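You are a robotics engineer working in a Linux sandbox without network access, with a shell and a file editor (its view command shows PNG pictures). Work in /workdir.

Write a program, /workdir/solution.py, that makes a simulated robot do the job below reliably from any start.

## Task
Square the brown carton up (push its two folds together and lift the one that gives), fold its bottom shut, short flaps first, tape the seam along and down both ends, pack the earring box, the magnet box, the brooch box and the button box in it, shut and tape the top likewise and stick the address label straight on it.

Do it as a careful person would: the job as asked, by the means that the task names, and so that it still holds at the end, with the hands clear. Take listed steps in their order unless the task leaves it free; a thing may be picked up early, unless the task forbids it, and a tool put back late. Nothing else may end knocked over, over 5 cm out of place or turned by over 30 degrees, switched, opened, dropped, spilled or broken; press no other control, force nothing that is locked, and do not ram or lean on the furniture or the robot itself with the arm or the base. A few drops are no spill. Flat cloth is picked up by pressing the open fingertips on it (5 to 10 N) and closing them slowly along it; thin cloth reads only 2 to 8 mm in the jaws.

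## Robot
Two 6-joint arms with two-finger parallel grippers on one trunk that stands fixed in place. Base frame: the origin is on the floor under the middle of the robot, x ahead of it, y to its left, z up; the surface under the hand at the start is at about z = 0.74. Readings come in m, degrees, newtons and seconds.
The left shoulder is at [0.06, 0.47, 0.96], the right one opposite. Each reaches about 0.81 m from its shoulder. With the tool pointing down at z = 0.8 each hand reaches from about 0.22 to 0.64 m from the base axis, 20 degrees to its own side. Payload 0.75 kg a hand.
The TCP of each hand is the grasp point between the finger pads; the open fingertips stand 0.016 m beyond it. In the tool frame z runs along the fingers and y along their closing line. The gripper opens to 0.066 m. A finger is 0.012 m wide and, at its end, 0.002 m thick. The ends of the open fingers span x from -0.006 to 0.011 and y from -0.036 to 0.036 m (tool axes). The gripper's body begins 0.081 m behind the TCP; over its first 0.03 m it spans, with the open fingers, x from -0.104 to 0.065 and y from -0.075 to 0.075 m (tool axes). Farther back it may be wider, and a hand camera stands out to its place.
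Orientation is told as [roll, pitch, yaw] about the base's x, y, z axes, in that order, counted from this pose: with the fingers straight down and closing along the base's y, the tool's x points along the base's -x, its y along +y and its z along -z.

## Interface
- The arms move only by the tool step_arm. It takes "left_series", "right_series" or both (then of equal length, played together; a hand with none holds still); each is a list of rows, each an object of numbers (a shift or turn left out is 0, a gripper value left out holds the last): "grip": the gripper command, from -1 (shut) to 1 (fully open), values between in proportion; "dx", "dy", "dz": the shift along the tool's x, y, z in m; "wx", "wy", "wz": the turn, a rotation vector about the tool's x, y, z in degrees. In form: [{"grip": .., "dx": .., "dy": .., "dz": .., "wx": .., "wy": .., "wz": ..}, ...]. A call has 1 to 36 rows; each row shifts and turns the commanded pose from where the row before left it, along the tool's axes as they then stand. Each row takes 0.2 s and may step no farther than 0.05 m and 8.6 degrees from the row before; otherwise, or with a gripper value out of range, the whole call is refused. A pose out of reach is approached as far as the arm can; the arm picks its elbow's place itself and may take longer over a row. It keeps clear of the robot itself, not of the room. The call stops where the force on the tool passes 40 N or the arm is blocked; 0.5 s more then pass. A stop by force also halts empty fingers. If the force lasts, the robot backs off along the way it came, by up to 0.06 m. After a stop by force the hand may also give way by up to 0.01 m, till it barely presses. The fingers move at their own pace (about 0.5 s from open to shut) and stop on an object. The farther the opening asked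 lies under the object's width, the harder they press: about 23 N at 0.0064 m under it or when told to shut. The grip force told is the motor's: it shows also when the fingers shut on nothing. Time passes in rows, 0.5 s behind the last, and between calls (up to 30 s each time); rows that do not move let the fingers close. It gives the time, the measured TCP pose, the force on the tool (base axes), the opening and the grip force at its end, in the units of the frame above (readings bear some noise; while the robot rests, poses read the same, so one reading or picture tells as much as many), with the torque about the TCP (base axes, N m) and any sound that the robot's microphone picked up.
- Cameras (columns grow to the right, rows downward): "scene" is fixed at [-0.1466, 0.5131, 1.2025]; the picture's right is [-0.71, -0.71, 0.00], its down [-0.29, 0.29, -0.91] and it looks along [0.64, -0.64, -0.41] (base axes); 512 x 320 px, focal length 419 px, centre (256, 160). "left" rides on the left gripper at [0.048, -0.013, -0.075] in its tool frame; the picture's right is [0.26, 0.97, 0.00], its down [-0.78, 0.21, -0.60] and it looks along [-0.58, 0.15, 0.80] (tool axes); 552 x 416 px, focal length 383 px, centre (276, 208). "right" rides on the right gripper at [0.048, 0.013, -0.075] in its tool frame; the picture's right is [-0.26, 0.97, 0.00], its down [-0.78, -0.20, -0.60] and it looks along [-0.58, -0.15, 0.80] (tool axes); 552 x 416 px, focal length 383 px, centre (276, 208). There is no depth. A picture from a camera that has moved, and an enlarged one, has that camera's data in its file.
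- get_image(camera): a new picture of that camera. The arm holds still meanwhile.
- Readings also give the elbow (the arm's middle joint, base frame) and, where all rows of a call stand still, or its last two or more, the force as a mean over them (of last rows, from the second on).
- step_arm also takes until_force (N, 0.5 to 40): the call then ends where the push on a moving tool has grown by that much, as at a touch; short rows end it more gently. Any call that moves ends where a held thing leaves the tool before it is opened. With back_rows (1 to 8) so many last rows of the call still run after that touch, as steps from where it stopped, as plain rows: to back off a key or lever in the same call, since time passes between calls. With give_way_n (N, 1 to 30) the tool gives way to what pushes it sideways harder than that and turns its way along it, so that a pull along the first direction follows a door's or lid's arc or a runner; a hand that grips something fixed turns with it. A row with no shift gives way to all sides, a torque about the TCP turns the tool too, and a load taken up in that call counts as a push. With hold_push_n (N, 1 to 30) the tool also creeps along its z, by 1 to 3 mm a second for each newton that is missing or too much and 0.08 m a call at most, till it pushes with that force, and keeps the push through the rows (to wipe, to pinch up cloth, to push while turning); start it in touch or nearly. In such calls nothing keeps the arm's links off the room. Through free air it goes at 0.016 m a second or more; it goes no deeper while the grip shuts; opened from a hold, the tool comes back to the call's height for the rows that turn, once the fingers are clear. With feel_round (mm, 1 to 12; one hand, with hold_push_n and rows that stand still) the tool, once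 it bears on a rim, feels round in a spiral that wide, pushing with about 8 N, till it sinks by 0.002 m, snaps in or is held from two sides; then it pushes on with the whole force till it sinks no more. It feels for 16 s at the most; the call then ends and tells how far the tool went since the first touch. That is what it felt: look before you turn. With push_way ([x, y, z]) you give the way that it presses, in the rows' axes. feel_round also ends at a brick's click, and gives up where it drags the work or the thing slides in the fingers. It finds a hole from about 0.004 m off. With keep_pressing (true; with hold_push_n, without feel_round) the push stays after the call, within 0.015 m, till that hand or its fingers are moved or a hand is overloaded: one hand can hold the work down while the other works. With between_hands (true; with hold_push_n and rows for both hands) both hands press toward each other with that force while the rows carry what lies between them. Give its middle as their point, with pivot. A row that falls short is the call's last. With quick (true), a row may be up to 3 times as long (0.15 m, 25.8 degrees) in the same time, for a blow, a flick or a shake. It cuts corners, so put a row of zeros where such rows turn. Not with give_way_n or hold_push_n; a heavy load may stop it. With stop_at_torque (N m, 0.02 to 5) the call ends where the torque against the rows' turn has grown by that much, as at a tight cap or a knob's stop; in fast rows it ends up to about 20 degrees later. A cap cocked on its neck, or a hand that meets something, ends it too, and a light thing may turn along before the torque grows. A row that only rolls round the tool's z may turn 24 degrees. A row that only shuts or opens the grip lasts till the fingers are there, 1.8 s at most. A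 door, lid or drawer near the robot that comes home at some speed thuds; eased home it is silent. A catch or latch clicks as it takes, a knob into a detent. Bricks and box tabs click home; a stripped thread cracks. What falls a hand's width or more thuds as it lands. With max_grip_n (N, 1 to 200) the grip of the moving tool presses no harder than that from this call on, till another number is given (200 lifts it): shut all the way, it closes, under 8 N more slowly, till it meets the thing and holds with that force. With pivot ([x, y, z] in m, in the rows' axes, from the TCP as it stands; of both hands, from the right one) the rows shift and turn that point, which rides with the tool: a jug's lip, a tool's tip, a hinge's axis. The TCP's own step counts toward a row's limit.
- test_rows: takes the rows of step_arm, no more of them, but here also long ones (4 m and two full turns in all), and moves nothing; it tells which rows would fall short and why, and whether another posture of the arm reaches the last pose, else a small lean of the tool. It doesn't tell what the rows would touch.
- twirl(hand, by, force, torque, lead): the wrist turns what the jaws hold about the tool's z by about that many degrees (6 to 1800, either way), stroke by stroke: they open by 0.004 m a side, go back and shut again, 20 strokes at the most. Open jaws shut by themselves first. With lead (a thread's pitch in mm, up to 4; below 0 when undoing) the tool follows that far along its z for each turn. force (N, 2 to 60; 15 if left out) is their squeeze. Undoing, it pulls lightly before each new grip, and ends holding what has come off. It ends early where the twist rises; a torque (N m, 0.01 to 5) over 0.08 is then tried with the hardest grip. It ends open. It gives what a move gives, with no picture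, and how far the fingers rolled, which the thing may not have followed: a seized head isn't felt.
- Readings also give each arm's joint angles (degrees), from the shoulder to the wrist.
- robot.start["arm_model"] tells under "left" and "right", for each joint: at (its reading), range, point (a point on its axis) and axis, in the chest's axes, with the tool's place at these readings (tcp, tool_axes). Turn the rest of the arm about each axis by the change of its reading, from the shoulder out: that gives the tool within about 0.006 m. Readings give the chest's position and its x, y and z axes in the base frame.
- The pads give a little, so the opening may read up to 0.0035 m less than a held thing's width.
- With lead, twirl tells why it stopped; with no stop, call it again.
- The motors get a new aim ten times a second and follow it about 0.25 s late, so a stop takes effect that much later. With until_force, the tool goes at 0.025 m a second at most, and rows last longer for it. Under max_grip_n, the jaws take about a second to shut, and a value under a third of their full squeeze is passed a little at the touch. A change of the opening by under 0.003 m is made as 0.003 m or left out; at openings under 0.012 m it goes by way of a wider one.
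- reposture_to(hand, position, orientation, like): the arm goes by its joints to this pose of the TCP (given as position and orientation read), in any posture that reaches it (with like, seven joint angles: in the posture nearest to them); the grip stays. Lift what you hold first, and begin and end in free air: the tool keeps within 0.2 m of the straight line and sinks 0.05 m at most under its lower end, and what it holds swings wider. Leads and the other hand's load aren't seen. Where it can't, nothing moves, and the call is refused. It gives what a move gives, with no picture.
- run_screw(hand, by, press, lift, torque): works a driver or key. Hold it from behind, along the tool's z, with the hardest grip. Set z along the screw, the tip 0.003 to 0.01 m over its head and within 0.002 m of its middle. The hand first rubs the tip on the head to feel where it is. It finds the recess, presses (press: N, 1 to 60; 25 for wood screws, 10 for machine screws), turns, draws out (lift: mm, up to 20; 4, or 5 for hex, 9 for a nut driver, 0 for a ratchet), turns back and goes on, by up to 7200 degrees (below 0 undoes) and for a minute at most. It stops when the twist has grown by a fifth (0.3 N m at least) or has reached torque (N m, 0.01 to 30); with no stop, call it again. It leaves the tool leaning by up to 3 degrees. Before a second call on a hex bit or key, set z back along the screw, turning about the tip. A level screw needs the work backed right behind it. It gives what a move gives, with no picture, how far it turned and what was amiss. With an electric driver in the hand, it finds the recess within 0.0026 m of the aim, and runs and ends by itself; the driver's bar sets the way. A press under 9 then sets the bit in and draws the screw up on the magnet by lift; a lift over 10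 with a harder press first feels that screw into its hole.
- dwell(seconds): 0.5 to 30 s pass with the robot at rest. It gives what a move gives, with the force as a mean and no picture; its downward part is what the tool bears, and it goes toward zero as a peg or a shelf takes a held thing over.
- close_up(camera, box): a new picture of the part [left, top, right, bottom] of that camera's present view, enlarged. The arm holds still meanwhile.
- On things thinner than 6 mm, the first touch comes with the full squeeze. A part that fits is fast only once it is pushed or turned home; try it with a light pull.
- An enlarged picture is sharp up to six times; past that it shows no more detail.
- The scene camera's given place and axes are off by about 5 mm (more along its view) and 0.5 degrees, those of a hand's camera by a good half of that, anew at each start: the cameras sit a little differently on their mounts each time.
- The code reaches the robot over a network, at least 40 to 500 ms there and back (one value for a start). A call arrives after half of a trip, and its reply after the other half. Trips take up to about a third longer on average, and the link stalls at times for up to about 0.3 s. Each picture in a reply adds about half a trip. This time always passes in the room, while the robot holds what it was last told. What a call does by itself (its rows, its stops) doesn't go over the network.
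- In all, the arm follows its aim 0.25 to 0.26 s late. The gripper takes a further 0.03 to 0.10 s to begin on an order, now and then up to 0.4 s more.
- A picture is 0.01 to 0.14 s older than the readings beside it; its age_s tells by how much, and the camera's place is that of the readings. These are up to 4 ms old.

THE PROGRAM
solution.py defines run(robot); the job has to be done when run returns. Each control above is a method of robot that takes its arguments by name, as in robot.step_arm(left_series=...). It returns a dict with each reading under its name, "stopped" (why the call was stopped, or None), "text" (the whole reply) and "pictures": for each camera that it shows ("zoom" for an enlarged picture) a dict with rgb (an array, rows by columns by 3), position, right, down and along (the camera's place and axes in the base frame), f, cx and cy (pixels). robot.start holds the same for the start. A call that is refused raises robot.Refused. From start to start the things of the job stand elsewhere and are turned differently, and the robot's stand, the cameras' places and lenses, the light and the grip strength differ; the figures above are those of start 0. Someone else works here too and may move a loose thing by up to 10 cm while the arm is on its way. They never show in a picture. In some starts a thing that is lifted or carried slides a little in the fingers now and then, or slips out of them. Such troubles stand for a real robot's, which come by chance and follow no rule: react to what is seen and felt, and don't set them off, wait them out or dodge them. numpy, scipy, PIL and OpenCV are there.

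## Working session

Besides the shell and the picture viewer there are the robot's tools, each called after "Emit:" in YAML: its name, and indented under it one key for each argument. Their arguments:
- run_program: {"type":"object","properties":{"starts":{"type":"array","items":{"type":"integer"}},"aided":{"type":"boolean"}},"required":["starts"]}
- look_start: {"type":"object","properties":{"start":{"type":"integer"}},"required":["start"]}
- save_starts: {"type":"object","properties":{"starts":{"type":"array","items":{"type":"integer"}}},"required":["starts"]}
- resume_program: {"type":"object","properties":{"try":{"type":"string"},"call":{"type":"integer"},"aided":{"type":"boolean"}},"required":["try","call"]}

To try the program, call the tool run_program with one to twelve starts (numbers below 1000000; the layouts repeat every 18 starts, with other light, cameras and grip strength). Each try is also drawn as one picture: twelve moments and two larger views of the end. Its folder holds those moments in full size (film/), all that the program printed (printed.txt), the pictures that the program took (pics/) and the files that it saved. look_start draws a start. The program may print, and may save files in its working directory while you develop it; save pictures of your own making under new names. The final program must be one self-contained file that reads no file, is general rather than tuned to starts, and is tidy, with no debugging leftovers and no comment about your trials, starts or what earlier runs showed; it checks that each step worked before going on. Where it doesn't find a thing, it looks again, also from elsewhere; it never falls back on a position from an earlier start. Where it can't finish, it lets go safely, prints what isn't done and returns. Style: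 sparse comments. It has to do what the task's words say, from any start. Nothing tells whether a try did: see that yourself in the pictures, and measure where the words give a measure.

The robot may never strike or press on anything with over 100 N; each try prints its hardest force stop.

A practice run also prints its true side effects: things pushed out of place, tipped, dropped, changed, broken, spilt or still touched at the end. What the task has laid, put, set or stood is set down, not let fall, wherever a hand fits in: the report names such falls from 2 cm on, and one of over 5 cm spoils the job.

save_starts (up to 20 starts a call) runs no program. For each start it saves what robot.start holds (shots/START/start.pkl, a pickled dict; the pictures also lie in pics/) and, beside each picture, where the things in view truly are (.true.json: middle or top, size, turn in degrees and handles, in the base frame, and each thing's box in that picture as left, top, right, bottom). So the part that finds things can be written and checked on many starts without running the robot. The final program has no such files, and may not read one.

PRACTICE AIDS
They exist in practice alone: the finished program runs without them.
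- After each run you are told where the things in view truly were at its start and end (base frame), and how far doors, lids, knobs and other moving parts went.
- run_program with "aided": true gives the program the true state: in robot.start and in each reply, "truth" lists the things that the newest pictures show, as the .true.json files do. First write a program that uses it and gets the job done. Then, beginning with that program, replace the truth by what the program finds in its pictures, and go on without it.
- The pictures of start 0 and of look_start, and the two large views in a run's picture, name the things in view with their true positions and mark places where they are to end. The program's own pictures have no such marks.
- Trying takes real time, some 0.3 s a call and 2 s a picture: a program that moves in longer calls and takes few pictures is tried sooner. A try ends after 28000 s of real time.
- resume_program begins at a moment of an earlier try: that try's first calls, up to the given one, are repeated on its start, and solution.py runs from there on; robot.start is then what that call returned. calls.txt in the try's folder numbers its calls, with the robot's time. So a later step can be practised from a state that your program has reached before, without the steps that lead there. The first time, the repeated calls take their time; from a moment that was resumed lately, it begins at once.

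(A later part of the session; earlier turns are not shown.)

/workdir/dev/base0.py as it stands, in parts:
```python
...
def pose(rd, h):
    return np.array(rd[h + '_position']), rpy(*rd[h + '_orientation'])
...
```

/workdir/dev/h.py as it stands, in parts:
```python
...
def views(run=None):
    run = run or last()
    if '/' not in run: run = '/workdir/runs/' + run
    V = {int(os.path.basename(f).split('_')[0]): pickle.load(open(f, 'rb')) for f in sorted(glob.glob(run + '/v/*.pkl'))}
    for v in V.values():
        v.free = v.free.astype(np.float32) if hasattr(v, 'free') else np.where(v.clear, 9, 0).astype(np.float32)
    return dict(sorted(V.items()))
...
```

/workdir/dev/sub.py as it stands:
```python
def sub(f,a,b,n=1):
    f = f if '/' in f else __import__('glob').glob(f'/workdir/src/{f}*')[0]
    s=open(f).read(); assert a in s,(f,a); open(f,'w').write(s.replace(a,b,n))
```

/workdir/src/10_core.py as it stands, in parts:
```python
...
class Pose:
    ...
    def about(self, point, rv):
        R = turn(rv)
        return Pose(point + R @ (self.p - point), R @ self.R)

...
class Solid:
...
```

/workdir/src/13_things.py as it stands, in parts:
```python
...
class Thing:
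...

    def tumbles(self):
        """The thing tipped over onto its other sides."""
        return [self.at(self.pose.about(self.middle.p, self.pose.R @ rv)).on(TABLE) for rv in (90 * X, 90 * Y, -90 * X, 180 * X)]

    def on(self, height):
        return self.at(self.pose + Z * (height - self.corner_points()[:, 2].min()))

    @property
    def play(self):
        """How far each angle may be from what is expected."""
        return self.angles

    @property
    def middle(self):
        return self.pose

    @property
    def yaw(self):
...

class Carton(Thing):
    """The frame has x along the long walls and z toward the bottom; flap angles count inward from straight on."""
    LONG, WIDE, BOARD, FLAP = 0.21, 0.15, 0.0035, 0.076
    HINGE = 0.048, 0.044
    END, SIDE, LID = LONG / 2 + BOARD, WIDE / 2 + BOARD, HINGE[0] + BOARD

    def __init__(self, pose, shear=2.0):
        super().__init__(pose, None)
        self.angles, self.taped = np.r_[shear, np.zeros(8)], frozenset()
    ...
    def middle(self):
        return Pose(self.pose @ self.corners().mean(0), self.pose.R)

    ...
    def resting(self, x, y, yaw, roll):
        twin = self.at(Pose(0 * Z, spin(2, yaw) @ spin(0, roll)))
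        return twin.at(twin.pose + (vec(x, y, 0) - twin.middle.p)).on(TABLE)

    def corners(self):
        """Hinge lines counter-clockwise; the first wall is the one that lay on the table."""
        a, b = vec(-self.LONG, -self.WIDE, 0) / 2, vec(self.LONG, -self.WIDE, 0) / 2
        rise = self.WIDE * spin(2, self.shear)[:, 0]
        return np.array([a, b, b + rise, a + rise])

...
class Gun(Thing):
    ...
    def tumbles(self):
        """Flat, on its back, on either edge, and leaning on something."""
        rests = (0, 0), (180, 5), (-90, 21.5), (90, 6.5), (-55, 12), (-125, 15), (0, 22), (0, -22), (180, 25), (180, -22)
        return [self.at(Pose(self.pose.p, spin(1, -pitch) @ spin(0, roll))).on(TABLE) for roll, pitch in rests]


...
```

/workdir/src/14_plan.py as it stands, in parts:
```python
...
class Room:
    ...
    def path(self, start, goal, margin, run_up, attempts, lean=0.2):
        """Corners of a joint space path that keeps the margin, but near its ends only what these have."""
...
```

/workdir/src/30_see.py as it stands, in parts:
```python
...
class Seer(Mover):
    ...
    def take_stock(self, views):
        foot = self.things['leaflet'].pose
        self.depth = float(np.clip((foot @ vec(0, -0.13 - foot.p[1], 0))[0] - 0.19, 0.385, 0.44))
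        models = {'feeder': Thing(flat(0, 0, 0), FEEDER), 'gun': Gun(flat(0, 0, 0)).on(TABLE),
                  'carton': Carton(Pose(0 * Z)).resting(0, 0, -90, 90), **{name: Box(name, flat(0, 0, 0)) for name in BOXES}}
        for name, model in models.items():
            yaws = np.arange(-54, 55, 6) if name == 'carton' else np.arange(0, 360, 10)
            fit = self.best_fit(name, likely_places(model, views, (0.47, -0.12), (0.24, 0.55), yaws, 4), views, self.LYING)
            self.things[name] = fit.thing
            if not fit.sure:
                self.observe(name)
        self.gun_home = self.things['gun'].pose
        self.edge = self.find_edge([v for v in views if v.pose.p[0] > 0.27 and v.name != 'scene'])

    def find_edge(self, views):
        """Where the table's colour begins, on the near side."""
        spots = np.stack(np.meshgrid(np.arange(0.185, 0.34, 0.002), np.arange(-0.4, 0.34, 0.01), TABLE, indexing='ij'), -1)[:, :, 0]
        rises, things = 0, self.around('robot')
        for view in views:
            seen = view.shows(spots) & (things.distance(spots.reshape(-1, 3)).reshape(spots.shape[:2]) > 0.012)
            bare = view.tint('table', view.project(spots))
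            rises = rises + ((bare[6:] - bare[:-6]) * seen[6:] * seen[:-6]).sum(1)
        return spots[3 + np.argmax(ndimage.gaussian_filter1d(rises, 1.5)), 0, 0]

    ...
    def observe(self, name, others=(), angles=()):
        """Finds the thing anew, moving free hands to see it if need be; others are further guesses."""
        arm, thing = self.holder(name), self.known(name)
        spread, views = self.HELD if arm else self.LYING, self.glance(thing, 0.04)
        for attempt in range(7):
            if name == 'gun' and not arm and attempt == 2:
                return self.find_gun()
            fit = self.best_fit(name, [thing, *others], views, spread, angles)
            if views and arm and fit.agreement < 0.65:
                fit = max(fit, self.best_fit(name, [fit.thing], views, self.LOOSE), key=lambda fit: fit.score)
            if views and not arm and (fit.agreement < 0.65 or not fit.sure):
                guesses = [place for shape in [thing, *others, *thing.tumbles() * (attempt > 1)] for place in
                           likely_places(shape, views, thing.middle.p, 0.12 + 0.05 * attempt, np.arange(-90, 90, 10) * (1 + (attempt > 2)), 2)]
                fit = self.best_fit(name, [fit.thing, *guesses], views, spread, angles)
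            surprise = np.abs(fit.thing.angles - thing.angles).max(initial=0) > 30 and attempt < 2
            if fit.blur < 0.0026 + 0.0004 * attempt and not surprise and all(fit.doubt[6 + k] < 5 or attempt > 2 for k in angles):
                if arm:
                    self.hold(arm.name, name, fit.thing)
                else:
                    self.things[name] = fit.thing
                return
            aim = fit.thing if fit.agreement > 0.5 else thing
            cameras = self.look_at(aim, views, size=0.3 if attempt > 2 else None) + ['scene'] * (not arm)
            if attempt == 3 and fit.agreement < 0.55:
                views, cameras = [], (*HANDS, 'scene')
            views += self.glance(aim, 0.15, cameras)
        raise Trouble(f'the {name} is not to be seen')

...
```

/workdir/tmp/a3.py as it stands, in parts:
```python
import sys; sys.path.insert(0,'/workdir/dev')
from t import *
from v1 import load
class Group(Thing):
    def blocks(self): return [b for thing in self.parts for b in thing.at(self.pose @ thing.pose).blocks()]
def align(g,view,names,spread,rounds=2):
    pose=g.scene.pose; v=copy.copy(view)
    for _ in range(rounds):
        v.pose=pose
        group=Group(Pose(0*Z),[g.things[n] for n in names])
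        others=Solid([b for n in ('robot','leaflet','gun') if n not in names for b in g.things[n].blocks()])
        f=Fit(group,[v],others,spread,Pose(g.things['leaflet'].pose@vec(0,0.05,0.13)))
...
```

```bash
cd /workdir; python3 - <<'EOF'
import sys; sys.path.insert(0,'/workdir/dev')
from sub import sub
sub('13','''        """The thing tipped over onto its other sides."""
        return [self.at(self.pose.about(self.middle.p, self.pose.R @ rv)).on(TABLE) for rv in (90 * X, 90 * Y, -90 * X, 180 * X)]
''','''        """The thing tipped over onto its other sides."""
        return []
''')
sub('13','''    def tumbles(self):
        return []

    @property
    def play(self):
        return vec(7''','''    @property
    def play(self):
        return vec(7''')
sub('13','''    def corners(self):
        """Hinge lines''','''    def tumbles(self):
        return [self.resting(*self.middle.p[:2], self.yaw, self.roll + tip) for tip in (90, -90) if self.shear > 70]

    def corners(self):
        """Hinge lines''')
sub('13','''class Carton(Thing):''','''class Group(Thing):
    """Its parts are whole things."""

    def blocks(self):
        return [b for thing in self.parts for b in thing.at(self.pose @ thing.pose).blocks()]


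class Carton(Thing):''')
sub('30','''np.arange(-90, 90, 10) * (1 + (attempt > 2)), 2)]''','''np.arange(-80, 81, 10), 2)]''')
sub('30','''        self.gun_home = self.things['gun'].pose
        self.edge =''','''        self.align_scene(views[-1], Group(Pose(0 * Z), [self.things[name] for name in models]))
        self.gun_home = self.things['gun'].pose
        self.edge =''')
sub('30','''    def find_edge(self, views):''','''    def align_scene(self, view, group):
        """The leaflet's print leaves the scene camera free to swing about it; the outlines of the things settle that."""
        others = Solid(self.things['robot'].blocks() + self.things['leaflet'].blocks())
        for _ in range(2):
            fit = Fit(group, [view], others, [0.003] * 3 + [0.7] * 3, Pose(self.things['leaflet'].pose @ vec(0, 0.05, 0.13)))
            if fit.agreement > 0.55:
                self.scene.pose = view.pose = fit.thing.pose.inv @ view.pose

    def find_edge(self, views):''')
EOF
grep -n "tumbles" src/*.py; grep -v -e '^  WHY' runs/089_start58/log.txt | awk '/^== shut /{f=1} f' | cut -c1-170 | head -230
```

```text
src/13_things.py:44:    def tumbles(self):
src/13_things.py:144:    def tumbles(self):
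src/13_things.py:182:    def tumbles(self):
src/13_things.py:195:    def tumbles(self):
src/30_see.py:178:            shapes = gun.tumbles() + [shape.on(self.things['carton'].lid.p[2]) for shape in gun.tumbles()[:3]]
src/30_see.py:200:                guesses = [place for shape in [thing, *others, *thing.tumbles() * (attempt > 1)] for place in
== shut 224 406.7 12:17
#225 fold the short flaps: [1, 0.025] {l: (20, 3), r: (37, 4)} 0s
   unm #231-233 carton [444,-57,861] yaw -88 roll 0 [90,1,0,0,0,0,-1,0,0] d2 a0.94/141 s1.6 err [0,1,-1] -0.1  0s
   obs #239-241 carton [445,-57,860] yaw -89 roll 0 [89,1,88,0,83,2,-2,0,0] d7 a0.95/152 s1.8 err [0,0,-2] -0.1  2s
#242 fold the long flaps: [-1, 42, 0.04] {l: (32, 27), r: (20, 30)} 0s
   unm #245-247 carton [445,-57,861] yaw -89 roll 0 [89,1,88,0,84,2,-3,0,0] d2 a0.91/231 s1.5 err [0,1,-1] -0.0  0s
   obs #255-257 carton [445,-61,861] yaw -96 roll 0 [90,49,88,51,86,0,-3,0,0] d15 a0.86/265 s2.1 err [0,1,-1] -0.2  1s
MARK shut_58 call 257 089_start58
== seal 257 475.0 12:21
#258 move the carton: [(0.412, -0.135, -42), (1, 32, 40, 180)] {l: (8, 17), r: (35, 40)} 0s
   unm #263-265 carton [445,-60,860] yaw -96 roll 0 [91,48,88,49,86,0,-2,1,1] d3 a0.88/209 s1.4 err [0,2,-2] -0.1  0s
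   obs #271-273 carton [412,-130,862] yaw -40 roll 0 [90,51,89,52,88,0,-1,0,0] d10 a0.82/163 s1.7 err [-1,0,1] 0.2  0s
#274 pick the tape gun up: [9, 42] {r: (37, 19)} 0s
   unm #278-280 gun [521,-558,766] yaw -2 d1 a0.91/73 s1.2 err [0,0,0] 0.0 0s
#285 hold the gun up: [0.13, 0.09, 80] {r: (31, 41)} 0s
   obs #288-293 gun [529,-229,1153] yaw -45 d4 a0.67/140 s1.1 err [0,-2,1] 2s
#294 tape the seam: [28, 28] {r: (25, 31)} 0s
   unm #298-298 carton [413,-130,861] yaw -40 roll 0 [89,51,89,53,88,-1,0,0,0] d2 a0.81/110 s1.8 err [-1,0,0] 0.1  0s
#299 hold the carton: [-0.07, 42] {l: (33, 24)} 0s
      [121.   0. -42.] [106.   0. -43.] 10 0.0228 [17.7  3.2 -1.3]
      [121.   0. -22.] [105.  -1. -24.] 10 0.0228 [  5.   -1.  -10.6]
      [121.   0.  -3.] [104.   1.  -5.] 10 0.0228 [  3.7  -2.3 -10.8]
   TEXT 310 ['heard: rip']
   TEXT 311 ['heard: rip']
      [86. -0. 12.] [86.  4. 14.] 0 0.0219 [ 7.3  4.1 19.5]
      [70.  0. 12.] [74. -3. 14.] 0 0.0219 [ 9.9  5.1 10. ]
   TEXT 314 ['heard: rip']
      [50.  0. 12.] [54. -3. 14.] 0 0.0219 [10.8  5.4  9.6]
   TEXT 315 ['heard: rip']
      [30. -0. 12.] [32. -3. 14.] 0 0.0219 [ 9.2  5.6 10.4]
      [30. -0. 12.] [28. -4. 15.] 0 0.0219 [5.5 4.2 6.7]
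   TEXT 321 ['heard: rip']
      [ 0.  0. 12.] [ 2. -2. 15.] 0 0.0219 [-1.  -2.6  8.5]
   TEXT 322 ['heard: rip']
      [-30.   0.  12.] [-26.  -2.   9.] 0 0.0225 [-2.8 -9.6 -0.6]
   TEXT 323 ['heard: rip']
      [-60.  -0.  12.] [-60.  -2.   7.] 0 0.0228 [ -1.7 -11.4  -2.1]
   TEXT 324 ['heard: rip']
      [-90.   0.  12.] [-92.  -4.   4.] 0 0.0228 [-0.2 -9.6 -0.6]
#324 hold the carton: [-0.02, -65, 72, -1] {l: (12, 14)} 0s
      [-90.   0.  12.] [-91.  -1.   6.] 5 0.0225 [ 0.8 12.2  2.7]
   TEXT 332 ['heard: rip']
      [-102.   -0.   12.] [-102.   -1.    5.] 5 0.0225 [ -0.3 -12.6  -1.7]
   TEXT 335 ['heard: rip']
      [-121.    0.  -12.] [-110.   -2.  -10.] 10 0.0231 [-4.7 19.4 -6.4]
   TEXT 337 ['heard: rip']
      [-121.    0.  -30.] [-109.   -1.  -30.] 10 0.0231 [-3.6  2.8 -0.3]
      [-121.    0.  -45.] [-110.   -2.  -45.] 10 0.0231 [-4.4  3.6  0.3]
      [-121.    0.  -60.] [-109.   -2.  -59.] 10 0.0231 [-4.2  3.2  0. ]
      [-121.    0.  -76.] [-109.   -2.  -75.] 10 0.0231 [-5.   3.6  0.8]
   TEXT 347 ['heard: snap']
   obs #351-356 carton [412,-131,860] yaw -40 roll -0 [90,90,90,90,90,1,-1,-1,0] d3 a0.77/259 s1.4 err [0,2,-1] -0.0  1s
#356 hold the gun up: [0.13, 0.09, 80] {r: (34, 59)} 0s
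   obs #358-363 gun [527,-228,1143] yaw -39 d6 a0.67/143 s1.2 err [-1,-1,0] 2s
#363 put the tape gun back: [0, 0, 0] {r: (18, 14)} 0s
   obs #371-373 gun [523,-557,766] yaw -0 d8 a0.90/132 s1.1 err [0,0,0] 0.0 0s
      tape left [ 9.    9.    9.    9.    9.    9.    9.    9.   10.09 10.1   0.61  0.61  0.63] [0 0 0 0 0 0 0 1 2 2 3 3 4]
      tape right [ 0.57  0.54  0.53  0.49  0.43  0.38  0.33  0.2   0.05 -0.09 -0.18 -0.24 -0.26] [4 4 4 4 4 4 4 4 4 4 3 2 1]
      tape left [0.53 0.53 0.56 0.59 0.63 0.64 0.69 0.73 0.75 0.76 0.82 0.82 0.83] [4 4 4 4 4 4 4 4 4 4 4 4 4]
      tape left [0.89 0.74 0.62] [3 3 4]
      tape left [0.54 0.5  0.46] [4 4 4]
      tape scene [-0.03 -0.01 -0.03] [4 4 4]
      tape right [-0.01 -0.02 -0.03] [4 4 4]
      tape right [-0.03 -0.02 -0.02] [4 4 4]
      tape right [ 0.01 -0.01 -0.02] [4 4 4]
TROUBLE 390 seal Trouble('the tape does not cover the seam')
      at seal
MARK trouble1_58 call 390 089_start58
   obs #393-401 carton [412,-132,860] yaw -40 roll -0 [90,86,86,90,83,2,-1,-2,-1] d9 a0.74/483 s0.9 err [0,1,-2] -0.4 [0,-4,-4,0,-7,0,-1,-1,-1] 10s
== seal 401 777.9 12:40
      tape left [0.46 0.56 0.62 0.67 0.7  0.73 0.75 0.78 0.77 0.79 0.81 0.8  0.85] [4 4 4 4 4 4 4 4 4 4 4 4 4]
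      tape right [0.72 0.73 0.7  0.68 0.65 0.61 0.58 0.52 0.45 0.34 0.25 0.14 0.04] [4 4 4 4 4 4 4 4 4 4 4 4 3]
      tape left [0.83 0.76 0.59] [3 4 4]
      tape left [0.51 0.48 0.45] [4 4 4]
      tape scene [-0.01 -0.01 -0.01] [4 4 4]
      tape right [-0.01 -0.02 -0.03] [4 4 4]
      tape right [-0.   -0.02 -0.02] [4 4 4]
      tape right [-0.01 -0.01 -0.03] [4 4 4]
#415 pick the tape gun up: [6, 42] {r: (35, 20)} 0s
   unm #418-419 gun [523,-557,766] yaw -1 d0 a0.90/74 s1.1 err [0,-1,0] -0.0 0s
#426 hold the gun up: [0.13, 0.09, 80] {r: (32, 58)} 0s
   obs #429-436 gun [529,-229,1152] yaw -44 d4 a0.71/138 s1.0 err [0,-1,1] 2s
#437 tape the seam: [24, 28] {r: (23, 21)} 0s
   unm #441-441 carton [412,-132,859] yaw -40 roll -0 [90,86,86,90,83,2,-1,-2,0] d1 a0.75/98 s1.9 err [0,1,-2] -0.4  0s
#442 hold the carton: [-0.07, 42] {l: (33, 24)} 0s
   TEXT 447 ['heard: rip']
      [121.  -0. -42.] [106.  -0. -42.] 10 0.0231 [15.5  2.7 -3.1]
   TEXT 449 ['heard: rip']
      [121.  -0. -22.] [106.  -1. -23.] 10 0.0231 [  6.3  -0.9 -10.8]
   TEXT 450 ['heard: rip']
      [121.  -0.  -3.] [106.  -1.  -5.] 10 0.0231 [  7.1  -1.1 -10. ]
   TEXT 452 ['heard: rip']
      [86.  0. 12.] [86.  0. 17.] -2 0.0219 [ 8.   3.6 17.8]
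   TEXT 455 ['heard: rip']
      [70.  0. 12.] [73. -4. 17.] -2 0.0219 [10.7  4.7  8.4]
   TEXT 456 ['heard: rip']
      [50.  0. 12.] [53. -3. 17.] -2 0.0219 [ 9.5  4.8 10. ]
   TEXT 457 ['heard: rip']
      [30. -0. 12.] [33. -3. 17.] -2 0.0219 [ 9.8  5.  10.2]
      [30. -0. 12.] [29. -3. 17.] 0 0.0219 [ 7.2  4.9 11.1]
   TEXT 463 ['heard: rip']
      [ 0.  0. 12.] [ 4. -3. 17.] 0 0.0219 [-0.2 -2.9  9.8]
   TEXT 464 ['heard: rip']
      [-30.  -0.  12.] [-26.  -2.  11.] 0 0.0228 [-2.  -9.6 -0.7]
   TEXT 465 ['heard: rip']
      [-60.  -0.  12.] [-59.  -4.   9.] 0 0.0228 [ -1.3 -11.3  -1. ]
   TEXT 466 ['heard: rip']
      [-90.  -0.  12.] [-92.  -4.   6.] 0 0.0228 [  0.2 -12.1  -2.4]
#466 hold the carton: [-0.02, -65, 72, -1] {l: (11, 13)} 0s
      [-90.  -0.  12.] [-91.  -2.   6.] 5 0.0228 [1.2 8.4 1.9]
   TEXT 474 ['heard: rip']
      [-102.   -0.   12.] [-104.   -3.    4.] 5 0.0228 [  0.7 -12.9  -2.7]
   TEXT 477 ['heard: rip']
      [-121.    0.  -12.] [-110.   -1.   -9.] 11 0.0231 [-5.3 19.9 -6. ]
   TEXT 479 ['heard: rip']
      [-121.    0.  -30.] [-110.   -1.  -27.] 11 0.0231 [-3.8  4.3 -0.4]
      [-121.    0.  -45.] [-110.   -1.  -41.] 11 0.0231 [-4.   4.3 -0.2]
      [-121.    0.  -60.] [-110.   -2.  -57.] 11 0.0231 [-4.1  3.4 -0.1]
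      [-121.    0.  -76.] [-108.   -2.  -71.] 11 0.0231 [-5.1 18.7 -7.9]
   TEXT 489 ['heard: snap']
   TEXT 495 ["left hand out of reach, approached as far as the arm can: row 23 (row 23: the arm can't take that pose from this posture; short by 0.005 m and 2.0 degrees)"
   obs #493-499 carton [414,-134,860] yaw -40 roll -0 [90,90,90,90,90,1,-1,-1,0] d4 a0.76/258 s1.5 err [0,1,-1] -0.1  1s
#499 hold the gun up: [0.13, 0.09, 80] {r: (34, 59)} 0s
   obs #501-504 gun [531,-230,1144] yaw -42 d9 a0.79/92 s1.5 err [0,-1,0] 1s
#504 put the tape gun back: [0, 0, 0] {r: (19, 18)} 0s
   obs #510-512 gun [520,-556,766] yaw 0 d10 a0.91/98 s1.1 err [0,0,0] -0.0 0s
      tape left [9.   9.   9.   9.   9.   9.   9.   9.   9.   9.07 8.99 9.01 9.  ] [0 0 0 0 0 0 0 0 0 0 0 0 0]
      tape right [0.69 0.68 0.68 0.65 0.64 0.62 0.59 0.58 0.55 0.55 0.54 0.54 0.55] [4 4 4 4 4 4 4 4 4 4 4 4 4]
      tape left [0.89 0.69 0.62] [3 3 4]
      tape left [0.52 0.46 0.41] [4 4 4]
      tape scene [-0.01 -0.13 -0.12] [4 4 4]
      tape right [0.48 0.5  0.51] [4 4 4]
MARK seal_58 call 523 089_start58
== turn 523 1028.3 12:57
#524 move the carton: [(0.44, -0.03, -78), (1, 32, 30, 0)] {l: (13, 29), r: (37, 41)} 0s
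   unm #527-529 carton [414,-134,860] yaw -40 roll -0 [90,90,90,90,90,2,-1,-1,-1] d2 a0.78/146 s1.1 err [0,1,-2] -0.7  0s
   obs #535-537 carton [441,-31,861] yaw -78 roll -0 [90,90,90,90,90,1,-1,-1,-1] d3 a0.90/138 s1.4 err [0,0,0] -0.3  0s
#538 move the carton: [(0.44, -0.03, -88), (-90, 10, 0)] {l: (15, 17), r: (15, 21)} 0s
   unm #543-545 carton [440,-31,861] yaw -78 roll -0 [90,90,90,90,90,1,-2,-1,-1] d2 a0.83/96 s1.1 err [-1,0,0] -0.0  0s
   obs #552-554 carton [446,-33,819] yaw -89 roll -90 [88,90,90,90,90,0,-1,-1,-1] d8 a0.75/147 s1.2 err [0,-2,2] -0.1  0s
#555 move the carton: [(0.42, -0.03, -78), (-180, 16, 15)] {l: (22, 13), r: (13, 16)} 0s
   unm #558-560 carton [445,-33,819] yaw -89 roll -90 [88,90,90,90,90,-2,0,0,-1] d3 a0.84/127 s1.0 err [0,-1,2] -0.0  0s
   obs #567-569 carton [423,-33,788] yaw -78 roll -180 [89,90,90,90,90,-2,0,1,-2] d6 a0.90/116 s1.3 err [0,0,0] -0.4  0s
MARK turn_58 call 569 089_start58
== fill 569 1115.2 13:02
#570 move the carton: [(0.385, 0.04, -84), (-1, 56, 40, 180)] {l: (31, 27), r: (10, 24)} 1s
   unm #573-575 carton [423,-33,788] yaw -78 roll 180 [90,90,90,90,90,-2,-1,0,-1] d2 a0.85/180 s1.3 err [0,0,-1] -0.1  0s
   obs #583-585 carton [384,42,788] yaw -84 roll -180 [90,90,90,90,90,-2,-1,1,5] d5 a0.89/178 s1.9 err [-1,2,0] 0.0  0s
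#586 fold the long flaps: [1, 34, 0.04] {l: (24, 8), r: (22, 12)} 0s
   unm #591-593 carton [385,42,788] yaw -84 roll -180 [90,90,90,90,90,-2,-2,1,3] d2 a0.89/168 s1.4 err [0,2,-1] -0.0  0s
   obs #601-603 carton [384,37,788] yaw -86 roll -179 [90,90,90,90,90,-42,-5,-41,5] d12 a0.87/242 s1.4 err [0,1,-1] -0.0 [0,0,0,0,0,-2,-5,1,5] 1s
#604 pick the earring box up: [0, 0, 22, 0, 0] {l: (29, 15)} 0s
   unm #608-610 earring box [445,327,739] yaw 90 d0 a0.86/24 s1.3 err [1,1,-1] 0.4 0s
#617 pack the earring box: [] {l: (17, 4)} 0s
   unm #620-621 carton [384,37,788] yaw -86 roll -179 [90,90,90,90,90,-42,-4,-41,5] d0 a0.90/173 s1.1 err [0,0,-1] 0.0 [0,0,0,0,0,-2,-4,1,5] 0s
   che #624-625 earring box [419,39,899] yaw 4 d1 a0.91/51 s1.2 err [1,1,0] 0s
#625 pack the earring box: [] {l: (17, 5)} 0s
   contains('earring box',) -> True #636
#637 pick the magnet box up: [0, 0, 22, 0, 0] {l: (15, 15)} 0s
   unm #639-641 magnet box [280,310,739] yaw 90 d0 a0.00/61 s2.0 err [21,-55,0] -1.6 0s
   MOVED?
   obs #642-644 magnet box [260,369,738] yaw 92 d59 a0.88/87 s1.7 err [1,4,-1] 0.0 0s
   follow('magnet box',) -> None #644
TROUBLE 644 fill Trouble('no way to pick the magnet box up')
      at fill > pack > take_box > reach > enter
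MARK trouble2_58 call 644 089_start58
   obs #647-650 carton [384,40,787] yaw -86 roll -179 [90,90,90,90,90,-41,-3,-41,1] d9 a0.83/428 s1.3 err [1,2,-2] -0.1  6s
== fill 650 1271.3 13:10
#651 pick the magnet box up: [0, 0, 22, 13, -0.020] {l: (31, 15)} 1s
   unm #653-654 magnet box [260,368,738] yaw 92 d1 a0.86/79 s1.3 err [1,3,-2] 0.0 0s
   che #660-661 magnet box [254,370,773] yaw 92 d0 a0.56/61 s2.2 err [0,3,5] 0s
#661 put the magnet box aside: [0.280, 0.312, 90, True] {l: (30, 20)} 3s
   path left 0.025 2 ends [-30.  28.]
   obs #667-668 magnet box [282,312,739] yaw 89 d4 a0.85/64 s1.8 err [1,2,-1] -0.3 0s
#669 pick the magnet box up: [0, 0, 22, 0, 0] {l: (16, 17)} 0s
   unm #671-672 magnet box [282,312,739] yaw 89 d0 a0.83/60 s1.4 err [1,1,-1] -0.3 0s
#677 pack the magnet box: [] {l: (9, 10)} 0s
   unm #680-681 carton [384,40,787] yaw -86 roll -179 [91,90,90,90,90,-41,-3,-41,2] d1 a0.87/172 s1.5 err [1,2,-2] -0.1  0s
   che #685-686 magnet box [360,39,899] yaw -176 d1 a0.76/51 s1.1 err [-1,1,-1] 0s
#686 pack the magnet box: [] {l: (9, 9)} 0s
   contains('magnet box',) -> True #694
#695 pick the brooch box up: [180, 0, 22, 0, 0] {l: (16, 27)} 0s
   unm #698-699 brooch box [536,311,739] yaw -90 d0 a0.87/26 s1.3 err [1,0,0] 0.2 0s
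#704 pack the brooch box: [] {l: (20, 15)} 0s
   unm #706-707 carton [382,41,787] yaw -86 roll -179 [90,90,90,90,90,-41,-4,-41,2] d2 a0.87/174 s1.1 err [1,0,-2] 0.0  0s
   che #709-710 brooch box [413,42,897] yaw -176 d2 a0.82/51 s1.2 err [2,1,0] 0s
#710 pack the brooch box: [] {l: (21, 15)} 0s
   contains('brooch box',) -> True #715
#716 pick the button box up: [180, 0, 22, 0, 0] {l: (18, 19)} 0s
   unm #720-721 button box [393,249,738] yaw 3 d1 a0.87/26 s1.5 err [0,1,-1] -0.4 0s
#726 pack the button box: [] {l: (13, 10)} 0s
   unm #728-729 carton [382,40,787] yaw -86 roll -179 [90,90,90,90,90,-41,-4,-41,2] d2 a0.87/174 s1.5 err [1,-1,-2] -0.1  0s
   che #731-732 button box [361,39,898] yaw 4 d1 a0.79/50 s1.2 err [-1,2,-1] 0s
#732 pack the button box: [] {l: (13, 10)} 0s
   contains('button box',) -> True #737
MARK fill_58 call 737 089_start58
== shut2 737 1432.4 13:18
#738 fold the short flaps: [1, 0.025] {l: (37, 33), r: (25, 19)} 0s
   unm #744-746 carton [382,42,787] yaw -86 roll -179 [90,90,90,90,90,-41,-3,-41,2] d2 a0.85/168 s1.1 err [0,1,-2] -0.0  0s
   obs #752-754 carton [384,42,787] yaw -86 roll -179 [90,90,90,90,90,-41,90,-41,86] d5 a0.85/158 s1.7 err [0,0,-2] -0.2  1s
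#755 fold the long flaps: [1, 42, 0.04] {l: (31, 32), r: (38, 31)} 0s
   unm #760-762 carton [384,42,787] yaw -86 roll -179 [90,90,90,90,90,-41,90,-41,86] d1 a0.86/221 s1.3 err [0,0,-1] -0.2  0s
   obs #767-769 carton [383,44,787] yaw -85 roll -180 [90,90,90,90,90,4,89,5,85] d15 a0.87/246 s1.5 err [0,1,-1] -0.1  2s
#770 fold the long flaps: [1, 42, 0.04] {l: (39, 38), r: (32, 27)} 0s
   unm #775-777 carton [383,43,787] yaw -85 roll -180 [90,90,90,90,90,4,89,4,85] d1 a0.90/226 s1.1 err [0,1,-1] -0.1  0s
   obs #783-785 carton [382,45,787] yaw -84 roll -179 [90,90,90,90,90,51,89,50,85] d3 a0.89/263 s1.7 err [0,1,-1] -0.3  1s
MARK shut2_58 call 785 089_start58
== seal2 785 1521.2 13:23
#786 move the carton: [(0.412, -0.135, -42), (1, 20, 30, 180)] {l: (24, 18), r: (36, 36)} 0s
   unm #791-793 carton [382,45,787] yaw -84 roll -180 [90,90,90,90,90,52,89,50,86] d1 a0.85/139 s1.1 err [0,1,-2] -0.2  0s
   obs #799-801 carton [412,-135,788] yaw -42 roll -180 [90,90,90,90,90,54,91,35,89] d13 a0.72/105 s1.4 err [0,0,0] 0.4 [0,0,0,0,0,2,4,-16,2] 0s
#802 pick the tape gun up: [6, 42] {r: (37, 20)} 0s
   unm #806-808 gun [520,-556,766] yaw 0 d1 a0.88/73 s1.1 err [0,0,0] -0.1 0s
#813 hold the gun up: [0.13, 0.09, 80] {r: (54, 35)} 0s
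   obs #816-819 gun [524,-238,1075] yaw -49 d4 a0.76/115 s1.4 err [0,-1,2] 1s
#820 tape the seam: [28, 34] {r: (19, 16)} 0s
   unm #822-823 carton [412,-135,787] yaw -42 roll -180 [90,90,90,90,90,53,91,35,89] d1 a0.73/88 s1.7 err [0,-1,-1] 0.6 [0,0,0,0,0,2,4,-16,0] 0s
#825 hold the carton: [-0.07, 42] {l: (27, 24)} 0s
      [121.  -0. -42.] [108.  -1. -42.] 10 0.0225 [15.2  2.9 -5.3]
      [121.  -0. -22.] [104.  -1. -25.] 10 0.0228 [  6.5  -1.7 -10.6]
      [121.  -0.  -3.] [105.  -0.  -5.] 10 0.0228 [  5.4  -1.3 -11.1]
   TEXT 836 ['heard: rip']
      [86. -0. 12.] [88. -1. 16.] -2 0.0219 [ 2.8  1.  11.7]
      [70. -0. 12.] [75. -2. 16.] -2 0.0219 [9.4 5.1 6.5]
   TEXT 840 ['heard: rip']
      [50. -0. 12.] [54. -3. 16.] -2 0.0219 [9.2 5.6 5.8]
   TEXT 841 ['heard: rip']
      [30.  0. 12.] [35. -1. 16.] -2 0.0219 [9.  5.9 6.1]
      [30.  0. 12.] [31. -1. 16.] 0 0.0219 [1.2 0.7 8.2]
   TEXT 847 ['heard: rip']
```

```bash
cd /workdir; cat src/45_tape.py src/48_label.py
```

```text
    # ------------------------------------------------------------ tape

    def press(self, hand, pose, force, at, most=0.018):
        """Pushes at a point with that force, wherever the surface proves to be; gives its distance beyond the point."""
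        arm, way, beyond = self.arms[hand], unit(force), 0.0
        for attempt in range(3):
            self.move(**{hand: arm.bearing(pose + beyond * way, force, at)}, step=0.008, rest=1)
            found = (arm.now @ pose.inv @ at - at) @ way
            if abs(min(found, most) - beyond) < 0.002:
                break
            beyond = np.clip(found, -0.012, most)
        return beyond

    def lift_off(self, *hands, height=0.04):
        self.move(**{hand: self.arms[hand].now + height * Z for hand in hands}, step=0.015, rest=1)

    def take_gun(self):
        arm = self.right

        def way(askew, tilt):
            pose = self.things['gun'].pose @ Pose((-0.05, -0.017, -0.005), spin(2, askew) @ spin(1, -tilt) @ spin(2, 180) @ DOWN)
            return {'right': [pose + 0.07 * Z, pose]}

        options = [(abs(askew) / 40 + (48 - tilt) / 40, askew, tilt) for askew in range(-12, 13, 3) for tilt in (48, 42)]
        for attempt in range(5):
            if self.things['gun'].pose.R[2, 2] < 0.98 or not self.choose(way, options, 0.055, ['table'], {'gun': None}, enough=0):
                self.right_gun()
                continue
            above, on = way(*self.reach('gun', way, options, 'pick the tape gun up', 0.055, ['table'], lambda: {'gun': None}))['right']
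            self.move(right=on, step=0.01, rest=1)
            if abs(self.grip('right', 0, rest=4, max_grip_n=200) - 0.022) < 0.005:
                self.hold('right', 'gun', self.things['gun'].at(arm.now @ GUN_GRIP.inv))
                arm.weight, arm.centre_of_mass = 4.5, GUN_GRIP.inv @ vec(0.03, 0, 0)
                self.move(right=on + 0.1 * Z, step=0.008, rest=2)
                if self.holds('right'):
                    return
            self.let_go('right', 0.055)
            self.lift_off('right', height=0.07)
            self.observe('gun')
        raise Trouble('the tape gun cannot be picked up')

    def right_gun(self):
        """Lifts the gun by the end of its handle till it hangs, and lays it down in its place, right side up."""
        arm, end, length = self.right, vec(-0.115, -0.018, 0), 0.268
        hand = arm.hand(0.055)

        @cache
        def grasp(gun, roll, sway, tilt, turned):
            on = gun.pose @ Pose(end, spin(0, sway - roll) @ spin(1, tilt) @ spin(2, turned) @ DOWN)
            on += Z * max(TABLE + 0.003 - (on @ (CUBE * (0.009, 0.029, 0.016)))[:, 2].min(), 0)
            if abs(on.R[2, 1]) < 0.6 and on.R[2, 2] < -0.45 and (Solid(gun.blocks()).distance(on @ hand[:17, :3]) - hand[:17, 3]).min() > 0.005:
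                return on

        @cache
        def laying(place, on_edge, turned):
            """Round the head, which stands on the table; a gun held by its flat sides comes down on edge and is tipped over."""
            head = place @ (end + length * X - 0.029 * Z)
            arc = [Pose(head + place.R @ spin(1, 90 - 90 * share) @ X * (0.006 - 0.03 * share - length) + Z * (0.034 + 0.011 * on_edge) * share,
                        place.R @ spin(1, 25 * share - 40) @ spin(2, turned) @ DOWN) for share in np.linspace(0, 1, 7)]
            return arc + [arc[-1].about(head, place.R[:, 0] * 40 * on_edge)] if self.room_for(Gun(place), name='gun') > 0.005 else None

        def way(roll, sway, tilt, turned, pull, high, place):
            on, arc = grasp(self.things['gun'], roll, sway, tilt, turned), laying(place, roll % 180 > 0, turned + 180 * (roll > 0))
            if on and arc:
                out, yaw = unit((on.p - arm.shoulder) * (1, 1, 0)), heading(on.R[:, 1]) - 90 - turned
                up = Pose(on.p - pull * out, spin(2, yaw) @ spin(1, -30 * out @ spin(2, yaw)[:, 0]) @ spin(2, turned) @ DOWN)
                hanging = [pose + Z * (TABLE + length + high - pose.p[2]) for pose in (up, arc[2], arc[0])]
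                if self.room_for(*(Thing(Pose(p), [((-0.04, -0.04, -length), (0.04, 0.04, 0))])
                                   for a, b in zip(hanging, hanging[1:]) for p in np.linspace(a.p, b.p, 4)), name='gun') > 0:
                    return {'right': [on + 0.08 * Z, on, on + 0.03 * Z, *hanging, *arc, arc[-1] + 0.08 * Z]}

        places = {askew: self.gun_home @ Pose(0 * Z, spin(2, askew)) for askew in (0, 20, -20, 60, -50)}
        options = [(abs(sway) / 120 + abs(tilt) / 400 + pull / 2 + high / 2 + abs(askew) / 150, roll, sway, tilt, turned, pull, high, places[askew])
                   for roll, sway, tilt, turned, pull, high, askew in
                   product((0, 90, 180, -90), (0, 15, -15, 28, -28), (0, 25, -25, 50, -50), (0, 180), (0, 0.1, 0.18), (0.04, 0.14), places)]
        touch = ['table', 'leaflet'] if self.failures else ['table']
        poses = way(*self.reach('gun', way, options, 'take the fallen gun', 0.055, touch, lambda: {'gun': None}, enough=0.5))['right']
        self.move(right=poses[1], step=0.01, rest=1)
        self.grip('right', 0, rest=4, max_grip_n=200)
        arm.weight, arm.centre_of_mass = 4.5, 0 * Z
        for pose in poses[2:-1]:
            if self.holds('right'):
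                self.things['gun'] = self.things['gun'].at(flat(*pose.p[:2], 0) @ Pose(-0.5 * end)).on(TABLE)
                with suppress(Trouble):
                    self.move(right=pose, step=0.012, twist=4)
        self.let_go('right', 0.055)
        self.lift_off('right', height=0.08)
        self.find_gun()

    def return_gun(self):
        with suppress(Trouble):
            self.sight_gun()

        def way(dx, dy, askew):
            place = flat(*self.gun_home.p[:2] + (dx, dy), heading(self.gun_home.R[:, 0]) + askew, self.gun_home.p[2])
            hanging = place @ self.right.load[1].pose.inv
            if self.room_for(Thing(place, GUN), name='gun') > 0.005:
                return {'right': [hanging + 0.08 * Z, hanging + 0.02 * Z, hanging.about(hanging.p, place.R[:, 1] * 9)]}

        options = [(abs(a) / 60 + np.hypot(dx, dy) * 15, dx, dy, a)
                   for dx, dy, a in product((0, -0.02, 0.02), (0, -0.02, 0.02), range(-15, 16, 5))]
        poses = way(*self.enter(way, options, 'put the tape gun back', touch=['table']))['right']
        self.settle('right')
        self.move(right=poses[1:], step=0.006, rest=2)
        self.let_go('right', 0.055)
        self.things['gun'].pose = flat(*self.things['gun'].pose.p[:2], self.things['gun'].yaw, self.gun_home.p[2])
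        self.lift_off('right', height=0.08)
        self.observe('gun')

    def stow_gun(self):
        for attempt in range(3):
            if not self.right.load:
                if self.is_home(self.things['gun'].pose):
                    return
                self.take_gun()
            self.return_gun()
        raise Trouble('the tape gun does not come to lie where it was')

    def gun_way(self, *legs):
        """The right tool's poses, when the gun stands pitched over the seam with its roller at these places of the lid's frame."""
        return [self.carton.lid @ with_point(spin(1, pitch) @ spin(0, 90), ROLLER, vec(u, *(v or [0]), z)) @ self.right.load[1].pose.inv
                for leg in legs for u, z, pitch, *v in leg]

    def sight_gun(self):
        """Measures how the gun has come to lie in the fingers, holding it upright over the carton."""
        options = [(abs(pitch - 80) / 100 + z, u, z, pitch) for u, z, pitch in product((0.13, 0.05), (0.09, 0.12), (80, 60))]
        self.enter(lambda *stop: {'right': self.gun_way([stop])}, options, 'hold the gun up')
        self.observe('gun')

    def roll(self, leg, force, give=0.0):
        """Rolls along with a force in the lid's frame, under which the gun gives that much in the fingers."""
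        lid, poses = self.carton.lid, self.gun_way(leg)
        points, force = [lid @ vec(u, 0, z) for u, z, _ in leg], lid.R @ force
        give += max(self.press('right', poses[0] + give * unit(force), force, points[0], 0.003), -0.002)
        for pose, at in zip(poses, points):
            self.move(right=self.right.bearing(pose + give * unit(force), force, at), step=0.008, twist=4)
            print('     ', np.round(lid.inv @ at * 1000), np.round(lid.inv @ self.known('gun').pose @ ROLLER * 1000), round(give * 1000), self.right.gap, self.right.force)
            if norm(self.known('gun').pose @ ROLLER - at) > 0.03 or not 0.018 < self.right.gap < 0.026:
                raise Trouble('the tape gun is caught or lost')

    def steady(self, way, options, gap, force, gun_poses):
        """The left hand bears down on the carton, clear of the gun; way gives its axes, its point and the place for that."""
        def poses(*choices):
            R, point, at = way(*choices)
            on = self.carton.lid @ with_point(R, point, at)
            return {'left': [on + Z * (0.035 if at[1] else 0.08), on]}

        beside = self.right.track([self.right.goal] + gun_poses, self.right.q)[::2]
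        choices = self.enter(poses, options, 'hold the carton', gap, ['carton'], {'carton': self.carton.folded(0, 90)}, beside)
        self.settle('left')
        self.steadied = True
        self.press('left', poses(*choices)['left'][1], -force * Z, self.carton.lid @ way(*choices)[2])
        self.things['carton'] = self.carton.folded(0, 90)

    def hold_seam(self, gun_poses):
        options = [(abs(u + 0.06) * 10 + abs(lean - 42) / 50, u, lean) for u in (-0.06, -0.07) for lean in (42, 35, 50)]
        self.steady(lambda u, lean: (spin(1, -lean) @ DOWN, TIP + 0.006 * X, u * X), options, 0.066, 16, gun_poses)

    def hold_edge(self, gun_poses):
        """A fingertip would dig into the board, so the back of a finger lies on the upper edge."""
        def way(u, azimuth, lean, side):
            R = spin(2, azimuth) @ spin(1, -lean) @ DOWN @ spin(2, 90 * side)
            return R, vec(0.003, -0.015 * side, -0.016), vec(u, Carton.SIDE - 0.003, 0)

        options = [(abs(u) * 3 + (lean - 72) / 50 + (azimuth + 90) / 200, u, azimuth, lean, side)
                   for u, azimuth, lean, side in product((-0.02, 0, 0.03), (-45, -55, -65, -75), (72, 77), (1, -1))]
        self.steady(way, options, 0.0, 18, gun_poses)

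    def release(self):
        if self.steadied:
            self.steadied = False
            self.lift_off('left')

    def tear_off(self, poses):
        for pose in poses:
            self.move(right=pose, step=0.008, twist=4)
            if 'snap' in self.reading['text']:
                break
        self.unrolling = False
        self.release()
        self.lift_off('right')

    def tape(self):
        """Up the far end, along the seam and down the near end; the roller goes round the edges in the air."""
        end, top = Carton.END + ROLLER_RADIUS, ROLLER_RADIUS
        start = [(end + 0.02, -0.042, 85)]
        up = [(end, z, 85) for z in (-0.042, -0.022, -0.003)]
        over = [(end, 0.026, 85), (0.086, 0.024, 82)]
        first = [(u, top, 81) for u in (0.086, 0.07, 0.05, 0.03)]
        second = [(0.03 - 0.03 * k, top, 81 - 9 * k) for k in range(5)]
        last = [(-0.09, top, 45), (-0.102, top, 39)]

        def near_end(low, pitch):
            """A steep gun bears on the wall with its sole, so it gets steeper only where the hand runs out of room."""
            return ([(0.005 - end, top + 0.003, 35), (-end - 0.009, 0.01, 32), (-end - 0.006, -0.01, low)],
                    [(-end, z, max(low, pitch - 300 * (z + 0.076))) for z in (-0.012, -0.03, -0.045, -0.06, -0.076)],
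                    [(-0.133 - 0.005 * k, 0.011 * k - 0.07, min(pitch + 3 + 3 * k, 60), -0.009 * k) for k in range(11)])

        self.sight_gun()
        options = [((pitch - 28) / 15 + abs(low - 28 + 4 * min(self.failures, 1)) / 20, low, pitch) for low, pitch in product((28, 24), (28, 31, 34, 37))]
        around, down, away = near_end(*self.reach(
            'carton', lambda *pitches: {'right': self.gun_way(start, up, over, first, second, *near_end(*pitches))},
            options, 'tape the seam', None, ['table'], lambda: {'carton': self.carton.folded(0, 90)}))
        self.hold_seam(self.gun_way(up, over, first))
        self.unrolling = True
        self.roll(up, -6 * X, 0.007)
        self.move(right=self.gun_way(over), step=0.008)
        self.roll(first, -11 * Z)
        self.release()
        self.withdraw('left')
        self.roll(second, -10 * Z, 0.002)
        self.hold_edge(self.gun_way(last, around, down, away))
        self.roll(last, -7 * Z, 0.002)
        self.move(right=self.gun_way(around), step=0.005)
        self.roll(down, 6 * X, 0.008)
        self.tear_off(self.gun_way(away))

    def tape_on(self, face, steps):
        """Whether tape, which is redder than the board, lies across the middle line of a face at all these steps along it."""
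        grid = face @ np.array([[(step, v, 0) for v in (-0.01, 0.01, -0.055, 0.055)] for step in steps])
        patch = Thing(face @ Pose((np.mean(steps), 0, 0.005)), [((-np.ptp(steps) / 2, -0.06, 0), (np.ptp(steps) / 2, 0.06, 0))])
        patch.face = face.R[:, 2]
        found, views, cameras = np.zeros(len(steps), bool), [], (*HANDS, 'scene')
        for attempt in range(4):
            for view in self.glance(patch, 0.03, cameras):
                pixels, tones = view.project(grid), chroma(view)
                red = view.sample(tones[..., 0] - tones[..., 1], pixels)
                shown = view.shows(grid) & (view.tint('orange', pixels) > 0.2)
                board = np.where(shown[:, 2:], red[:, 2:], -9).max(1)
                found |= shown[:, :2].all(1) & (board > -9) & (red[:, :2].min(1) - board > 0.13)
                print('      tape', view.name, np.round(red[:, :2].min(1) - board, 2), shown.sum(1))
                views.append(view)
            if found.all() or attempt == 3:
                return found.all()
            cameras = self.look_at(patch, views)

    def is_taped(self):
        lid = self.carton.lid
        return self.tape_on(lid, np.linspace(-0.09, 0.09, 13)) and all(
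            self.tape_on(lid @ Pose(end * Carton.END * X, spin(1, 90 * end)), end * vec(0.015, 0.027, 0.04)) for end in (-1, 1))

    def station(self):
        return [(abs(dx) * 15 + abs(dy) * 15, max(0.412, self.edge + 0.115) + dx, dy - 0.135, -42) for dx, dy in product((0, -0.015), (0, -0.015))]

    def seal(self):
        roll = self.carton.roll
        done = self.carton.upper[::2].min() > 65 and self.is_taped()
        if not done:
            self.bring(roll, self.station())
            self.take_gun()
            self.tape()
        self.things['carton'] = self.carton.folded(0, 90).folded(1, 90)
        self.carton.taped |= {roll}
        try:
            self.withdraw('left')
            self.observe('carton')
            self.stow_gun()
            done = done or self.is_taped()
        finally:
            self.carton.taped -= {roll} if not done else set()
        if not done:
            raise Trouble('the tape does not cover the seam')

    # ------------------------------------------------------------ label

    def pinched(self, tilt):
        """The frame of the label on the feeder, once the fingers have bent its free end up."""
        return self.things['feeder'].pose @ with_point(spin(2, 90) @ spin(1, tilt), 0.014 * X, vec(0, -0.0695, 0.0755))

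    def pinch_way(self, tilt, twist):
        on = self.pinched(tilt) @ with_point(spin(1, -90) @ DOWN @ spin(2, twist), TIP, 0.014 * X)
        back = -self.things['feeder'].pose.R[:, 1]
        return {'left': [on + 0.04 * back + 0.004 * Z, on, on + 0.008 * back + 0.035 * Z, on + 0.03 * back + 0.08 * Z]}

    def take_label(self):
        def way(tilt, twist, onward):
            """Led on to the carton, the way keeps the wrist in a posture that can also lay the label."""
            poses = self.pinch_way(tilt, twist)['left']
            return {'left': poses + self.label_way(-1, 27, Label(poses[1].inv @ self.pinched(tilt), 14))['left'][:onward]}

        options = [(abs(tilt - 22) / 50 + 0.6 * (not onward), tilt, twist, onward) for tilt, twist, onward in product((22, 28, 35), (90, -90), (1, 0))]
        self.pinch = self.reach('feeder', way, options, 'take the label', 0.022)[:2]
        _, on, *away = self.pinch_way(*self.pinch)['left']
        self.move(left=on, step=0.008, rest=1)
        self.settle('left')
        self.grip('left', 0, rest=4, max_grip_n=200)
        self.hold('left', 'label', Label(self.left.now @ on.inv @ self.pinched(self.pinch[0]), 14))
        self.move(left=away, step=0.008, rest=1)

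    def return_label(self):
        way = lambda: {'left': self.pinch_way(*self.pinch)['left'][::-1]}
        self.enter(way, [(0,)], 'put the label back', touch=['feeder'])
        self.along(way(), np.s_[1:3], step=0.008, rest=1)
        self.let_go('left', 0.022)
        self.along(way(), np.s_[3:], step=0.005, rest=1)

    def label_way(self, side, tilt, label=None):
        """The label's far end comes down first, and the rest is laid down in an arc round it."""
        label = label or self.left.load[1]
        touching = with_point(spin(1, tilt), label.pose.inv @ label.joints()[-1].p, 0 * Z)
        arc = [Pose((-np.sqrt(0.1128 ** 2 - z * z), 0, z), touching.R) for z in np.linspace(touching.p[2], 0.016, 7)]
        place = self.carton.lid @ Pose((Label.LONG / 2, side * 0.034, 0))
        return {'left': [place @ pose @ label.pose.inv for pose in [touching + 0.025 * Z, touching + 0.003 * Z] + arc[1:]]}

    def dab(self, lean, u, v):
        """The right fingertips, 0.04 apart, stand on either side of this place, counted from the label's middle."""
        middle = flat(*self.things['label'].middle.p[:2], self.carton.yaw, self.carton.lid.p[2])
        return middle @ with_point(spin(0, lean) @ spin(2, 90) @ DOWN, TIP + 0.006 * X, vec(u, v, 0))

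    def press_label(self):
        """Holds the far half of the label down; gives the lean, and how far the surface lies beyond its aim."""
        way = lambda lean: {'right': [self.dab(lean, 0.025, 0) + Z * up for up in (0.04, 0)]}
        options = [(abs(lean - 30) / 100, lean) for lean in (30, 20, 40)]
        lean, = self.enter(way, options, 'press the label down', 0.04, ['carton', 'label'], beside=[self.left.q])
        self.settle('right')
        on = self.dab(lean, 0.025, 0)
        return lean, self.press('right', on, -12 * Z, on @ TIP, 0.008)

    def lay_label(self):
        options = [(abs(tilt - 27) / 40 + 0.1 * (side > 0), side, tilt) for side in (1, -1) for tilt in (27, 33, 40)]
        self.enter(self.label_way, options, 'hold the label up', touch=['carton'])
        self.observe('label')
        side, tilt = self.reach('carton', self.label_way, options, 'lay the label')
        poses = self.label_way(side, tilt)['left']
        self.move(left=poses[1], step=0.008, rest=1)
        self.settle('left')
        self.move(left=poses[2:], step=0.006, rest=1)
        self.settle('left')
        self.left.load, self.left.held = None, np.zeros((0, 4))
        self.things['label'] = Label(self.carton.lid @ Pose((-Label.LONG / 2, side * 0.034, 0.0003)))
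        try:
            self.press_label()
        finally:
            self.move(left=poses[-1] + 0.004 * Z, grip=-0.6, rest=3)
            self.move(left=poses[-1] + 0.008 * Z - 0.045 * self.carton.lid.R[:, 0], step=0.005, rest=1)
        self.lift_off('right', height=0.03)
        self.withdraw('left')

    def stick_label(self):
        if 'label' not in self.things:
            self.bring(-180, self.station(), near=0.03)
            if not self.left.load:
                self.take_label()
            self.lay_label()
        self.observe('label')
        lean, beyond = self.press_label()
        for v, u in product((0.022, 0, -0.024), (0.028, 0.009, -0.009, -0.028)):
            on = self.dab(lean, u, v) - beyond * Z
            self.move(right=[self.right.now + 0.015 * Z, on + 0.015 * Z, on, self.right.bearing(on, -12 * Z, on @ TIP)], step=0.012, rest=2)
        self.lift_off('right')
        self.observe('carton')
        self.observe('label')
        label = self.things['label']
        outside = np.abs(self.carton.lid.inv @ label.corner_points()) - (Carton.END, Carton.SIDE, 0.002)
        if outside.max() > 0.003 or abs(wrap(label.yaw - self.carton.yaw, 90)) > 5:
            raise Trouble('the label does not lie straight on the top')
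```

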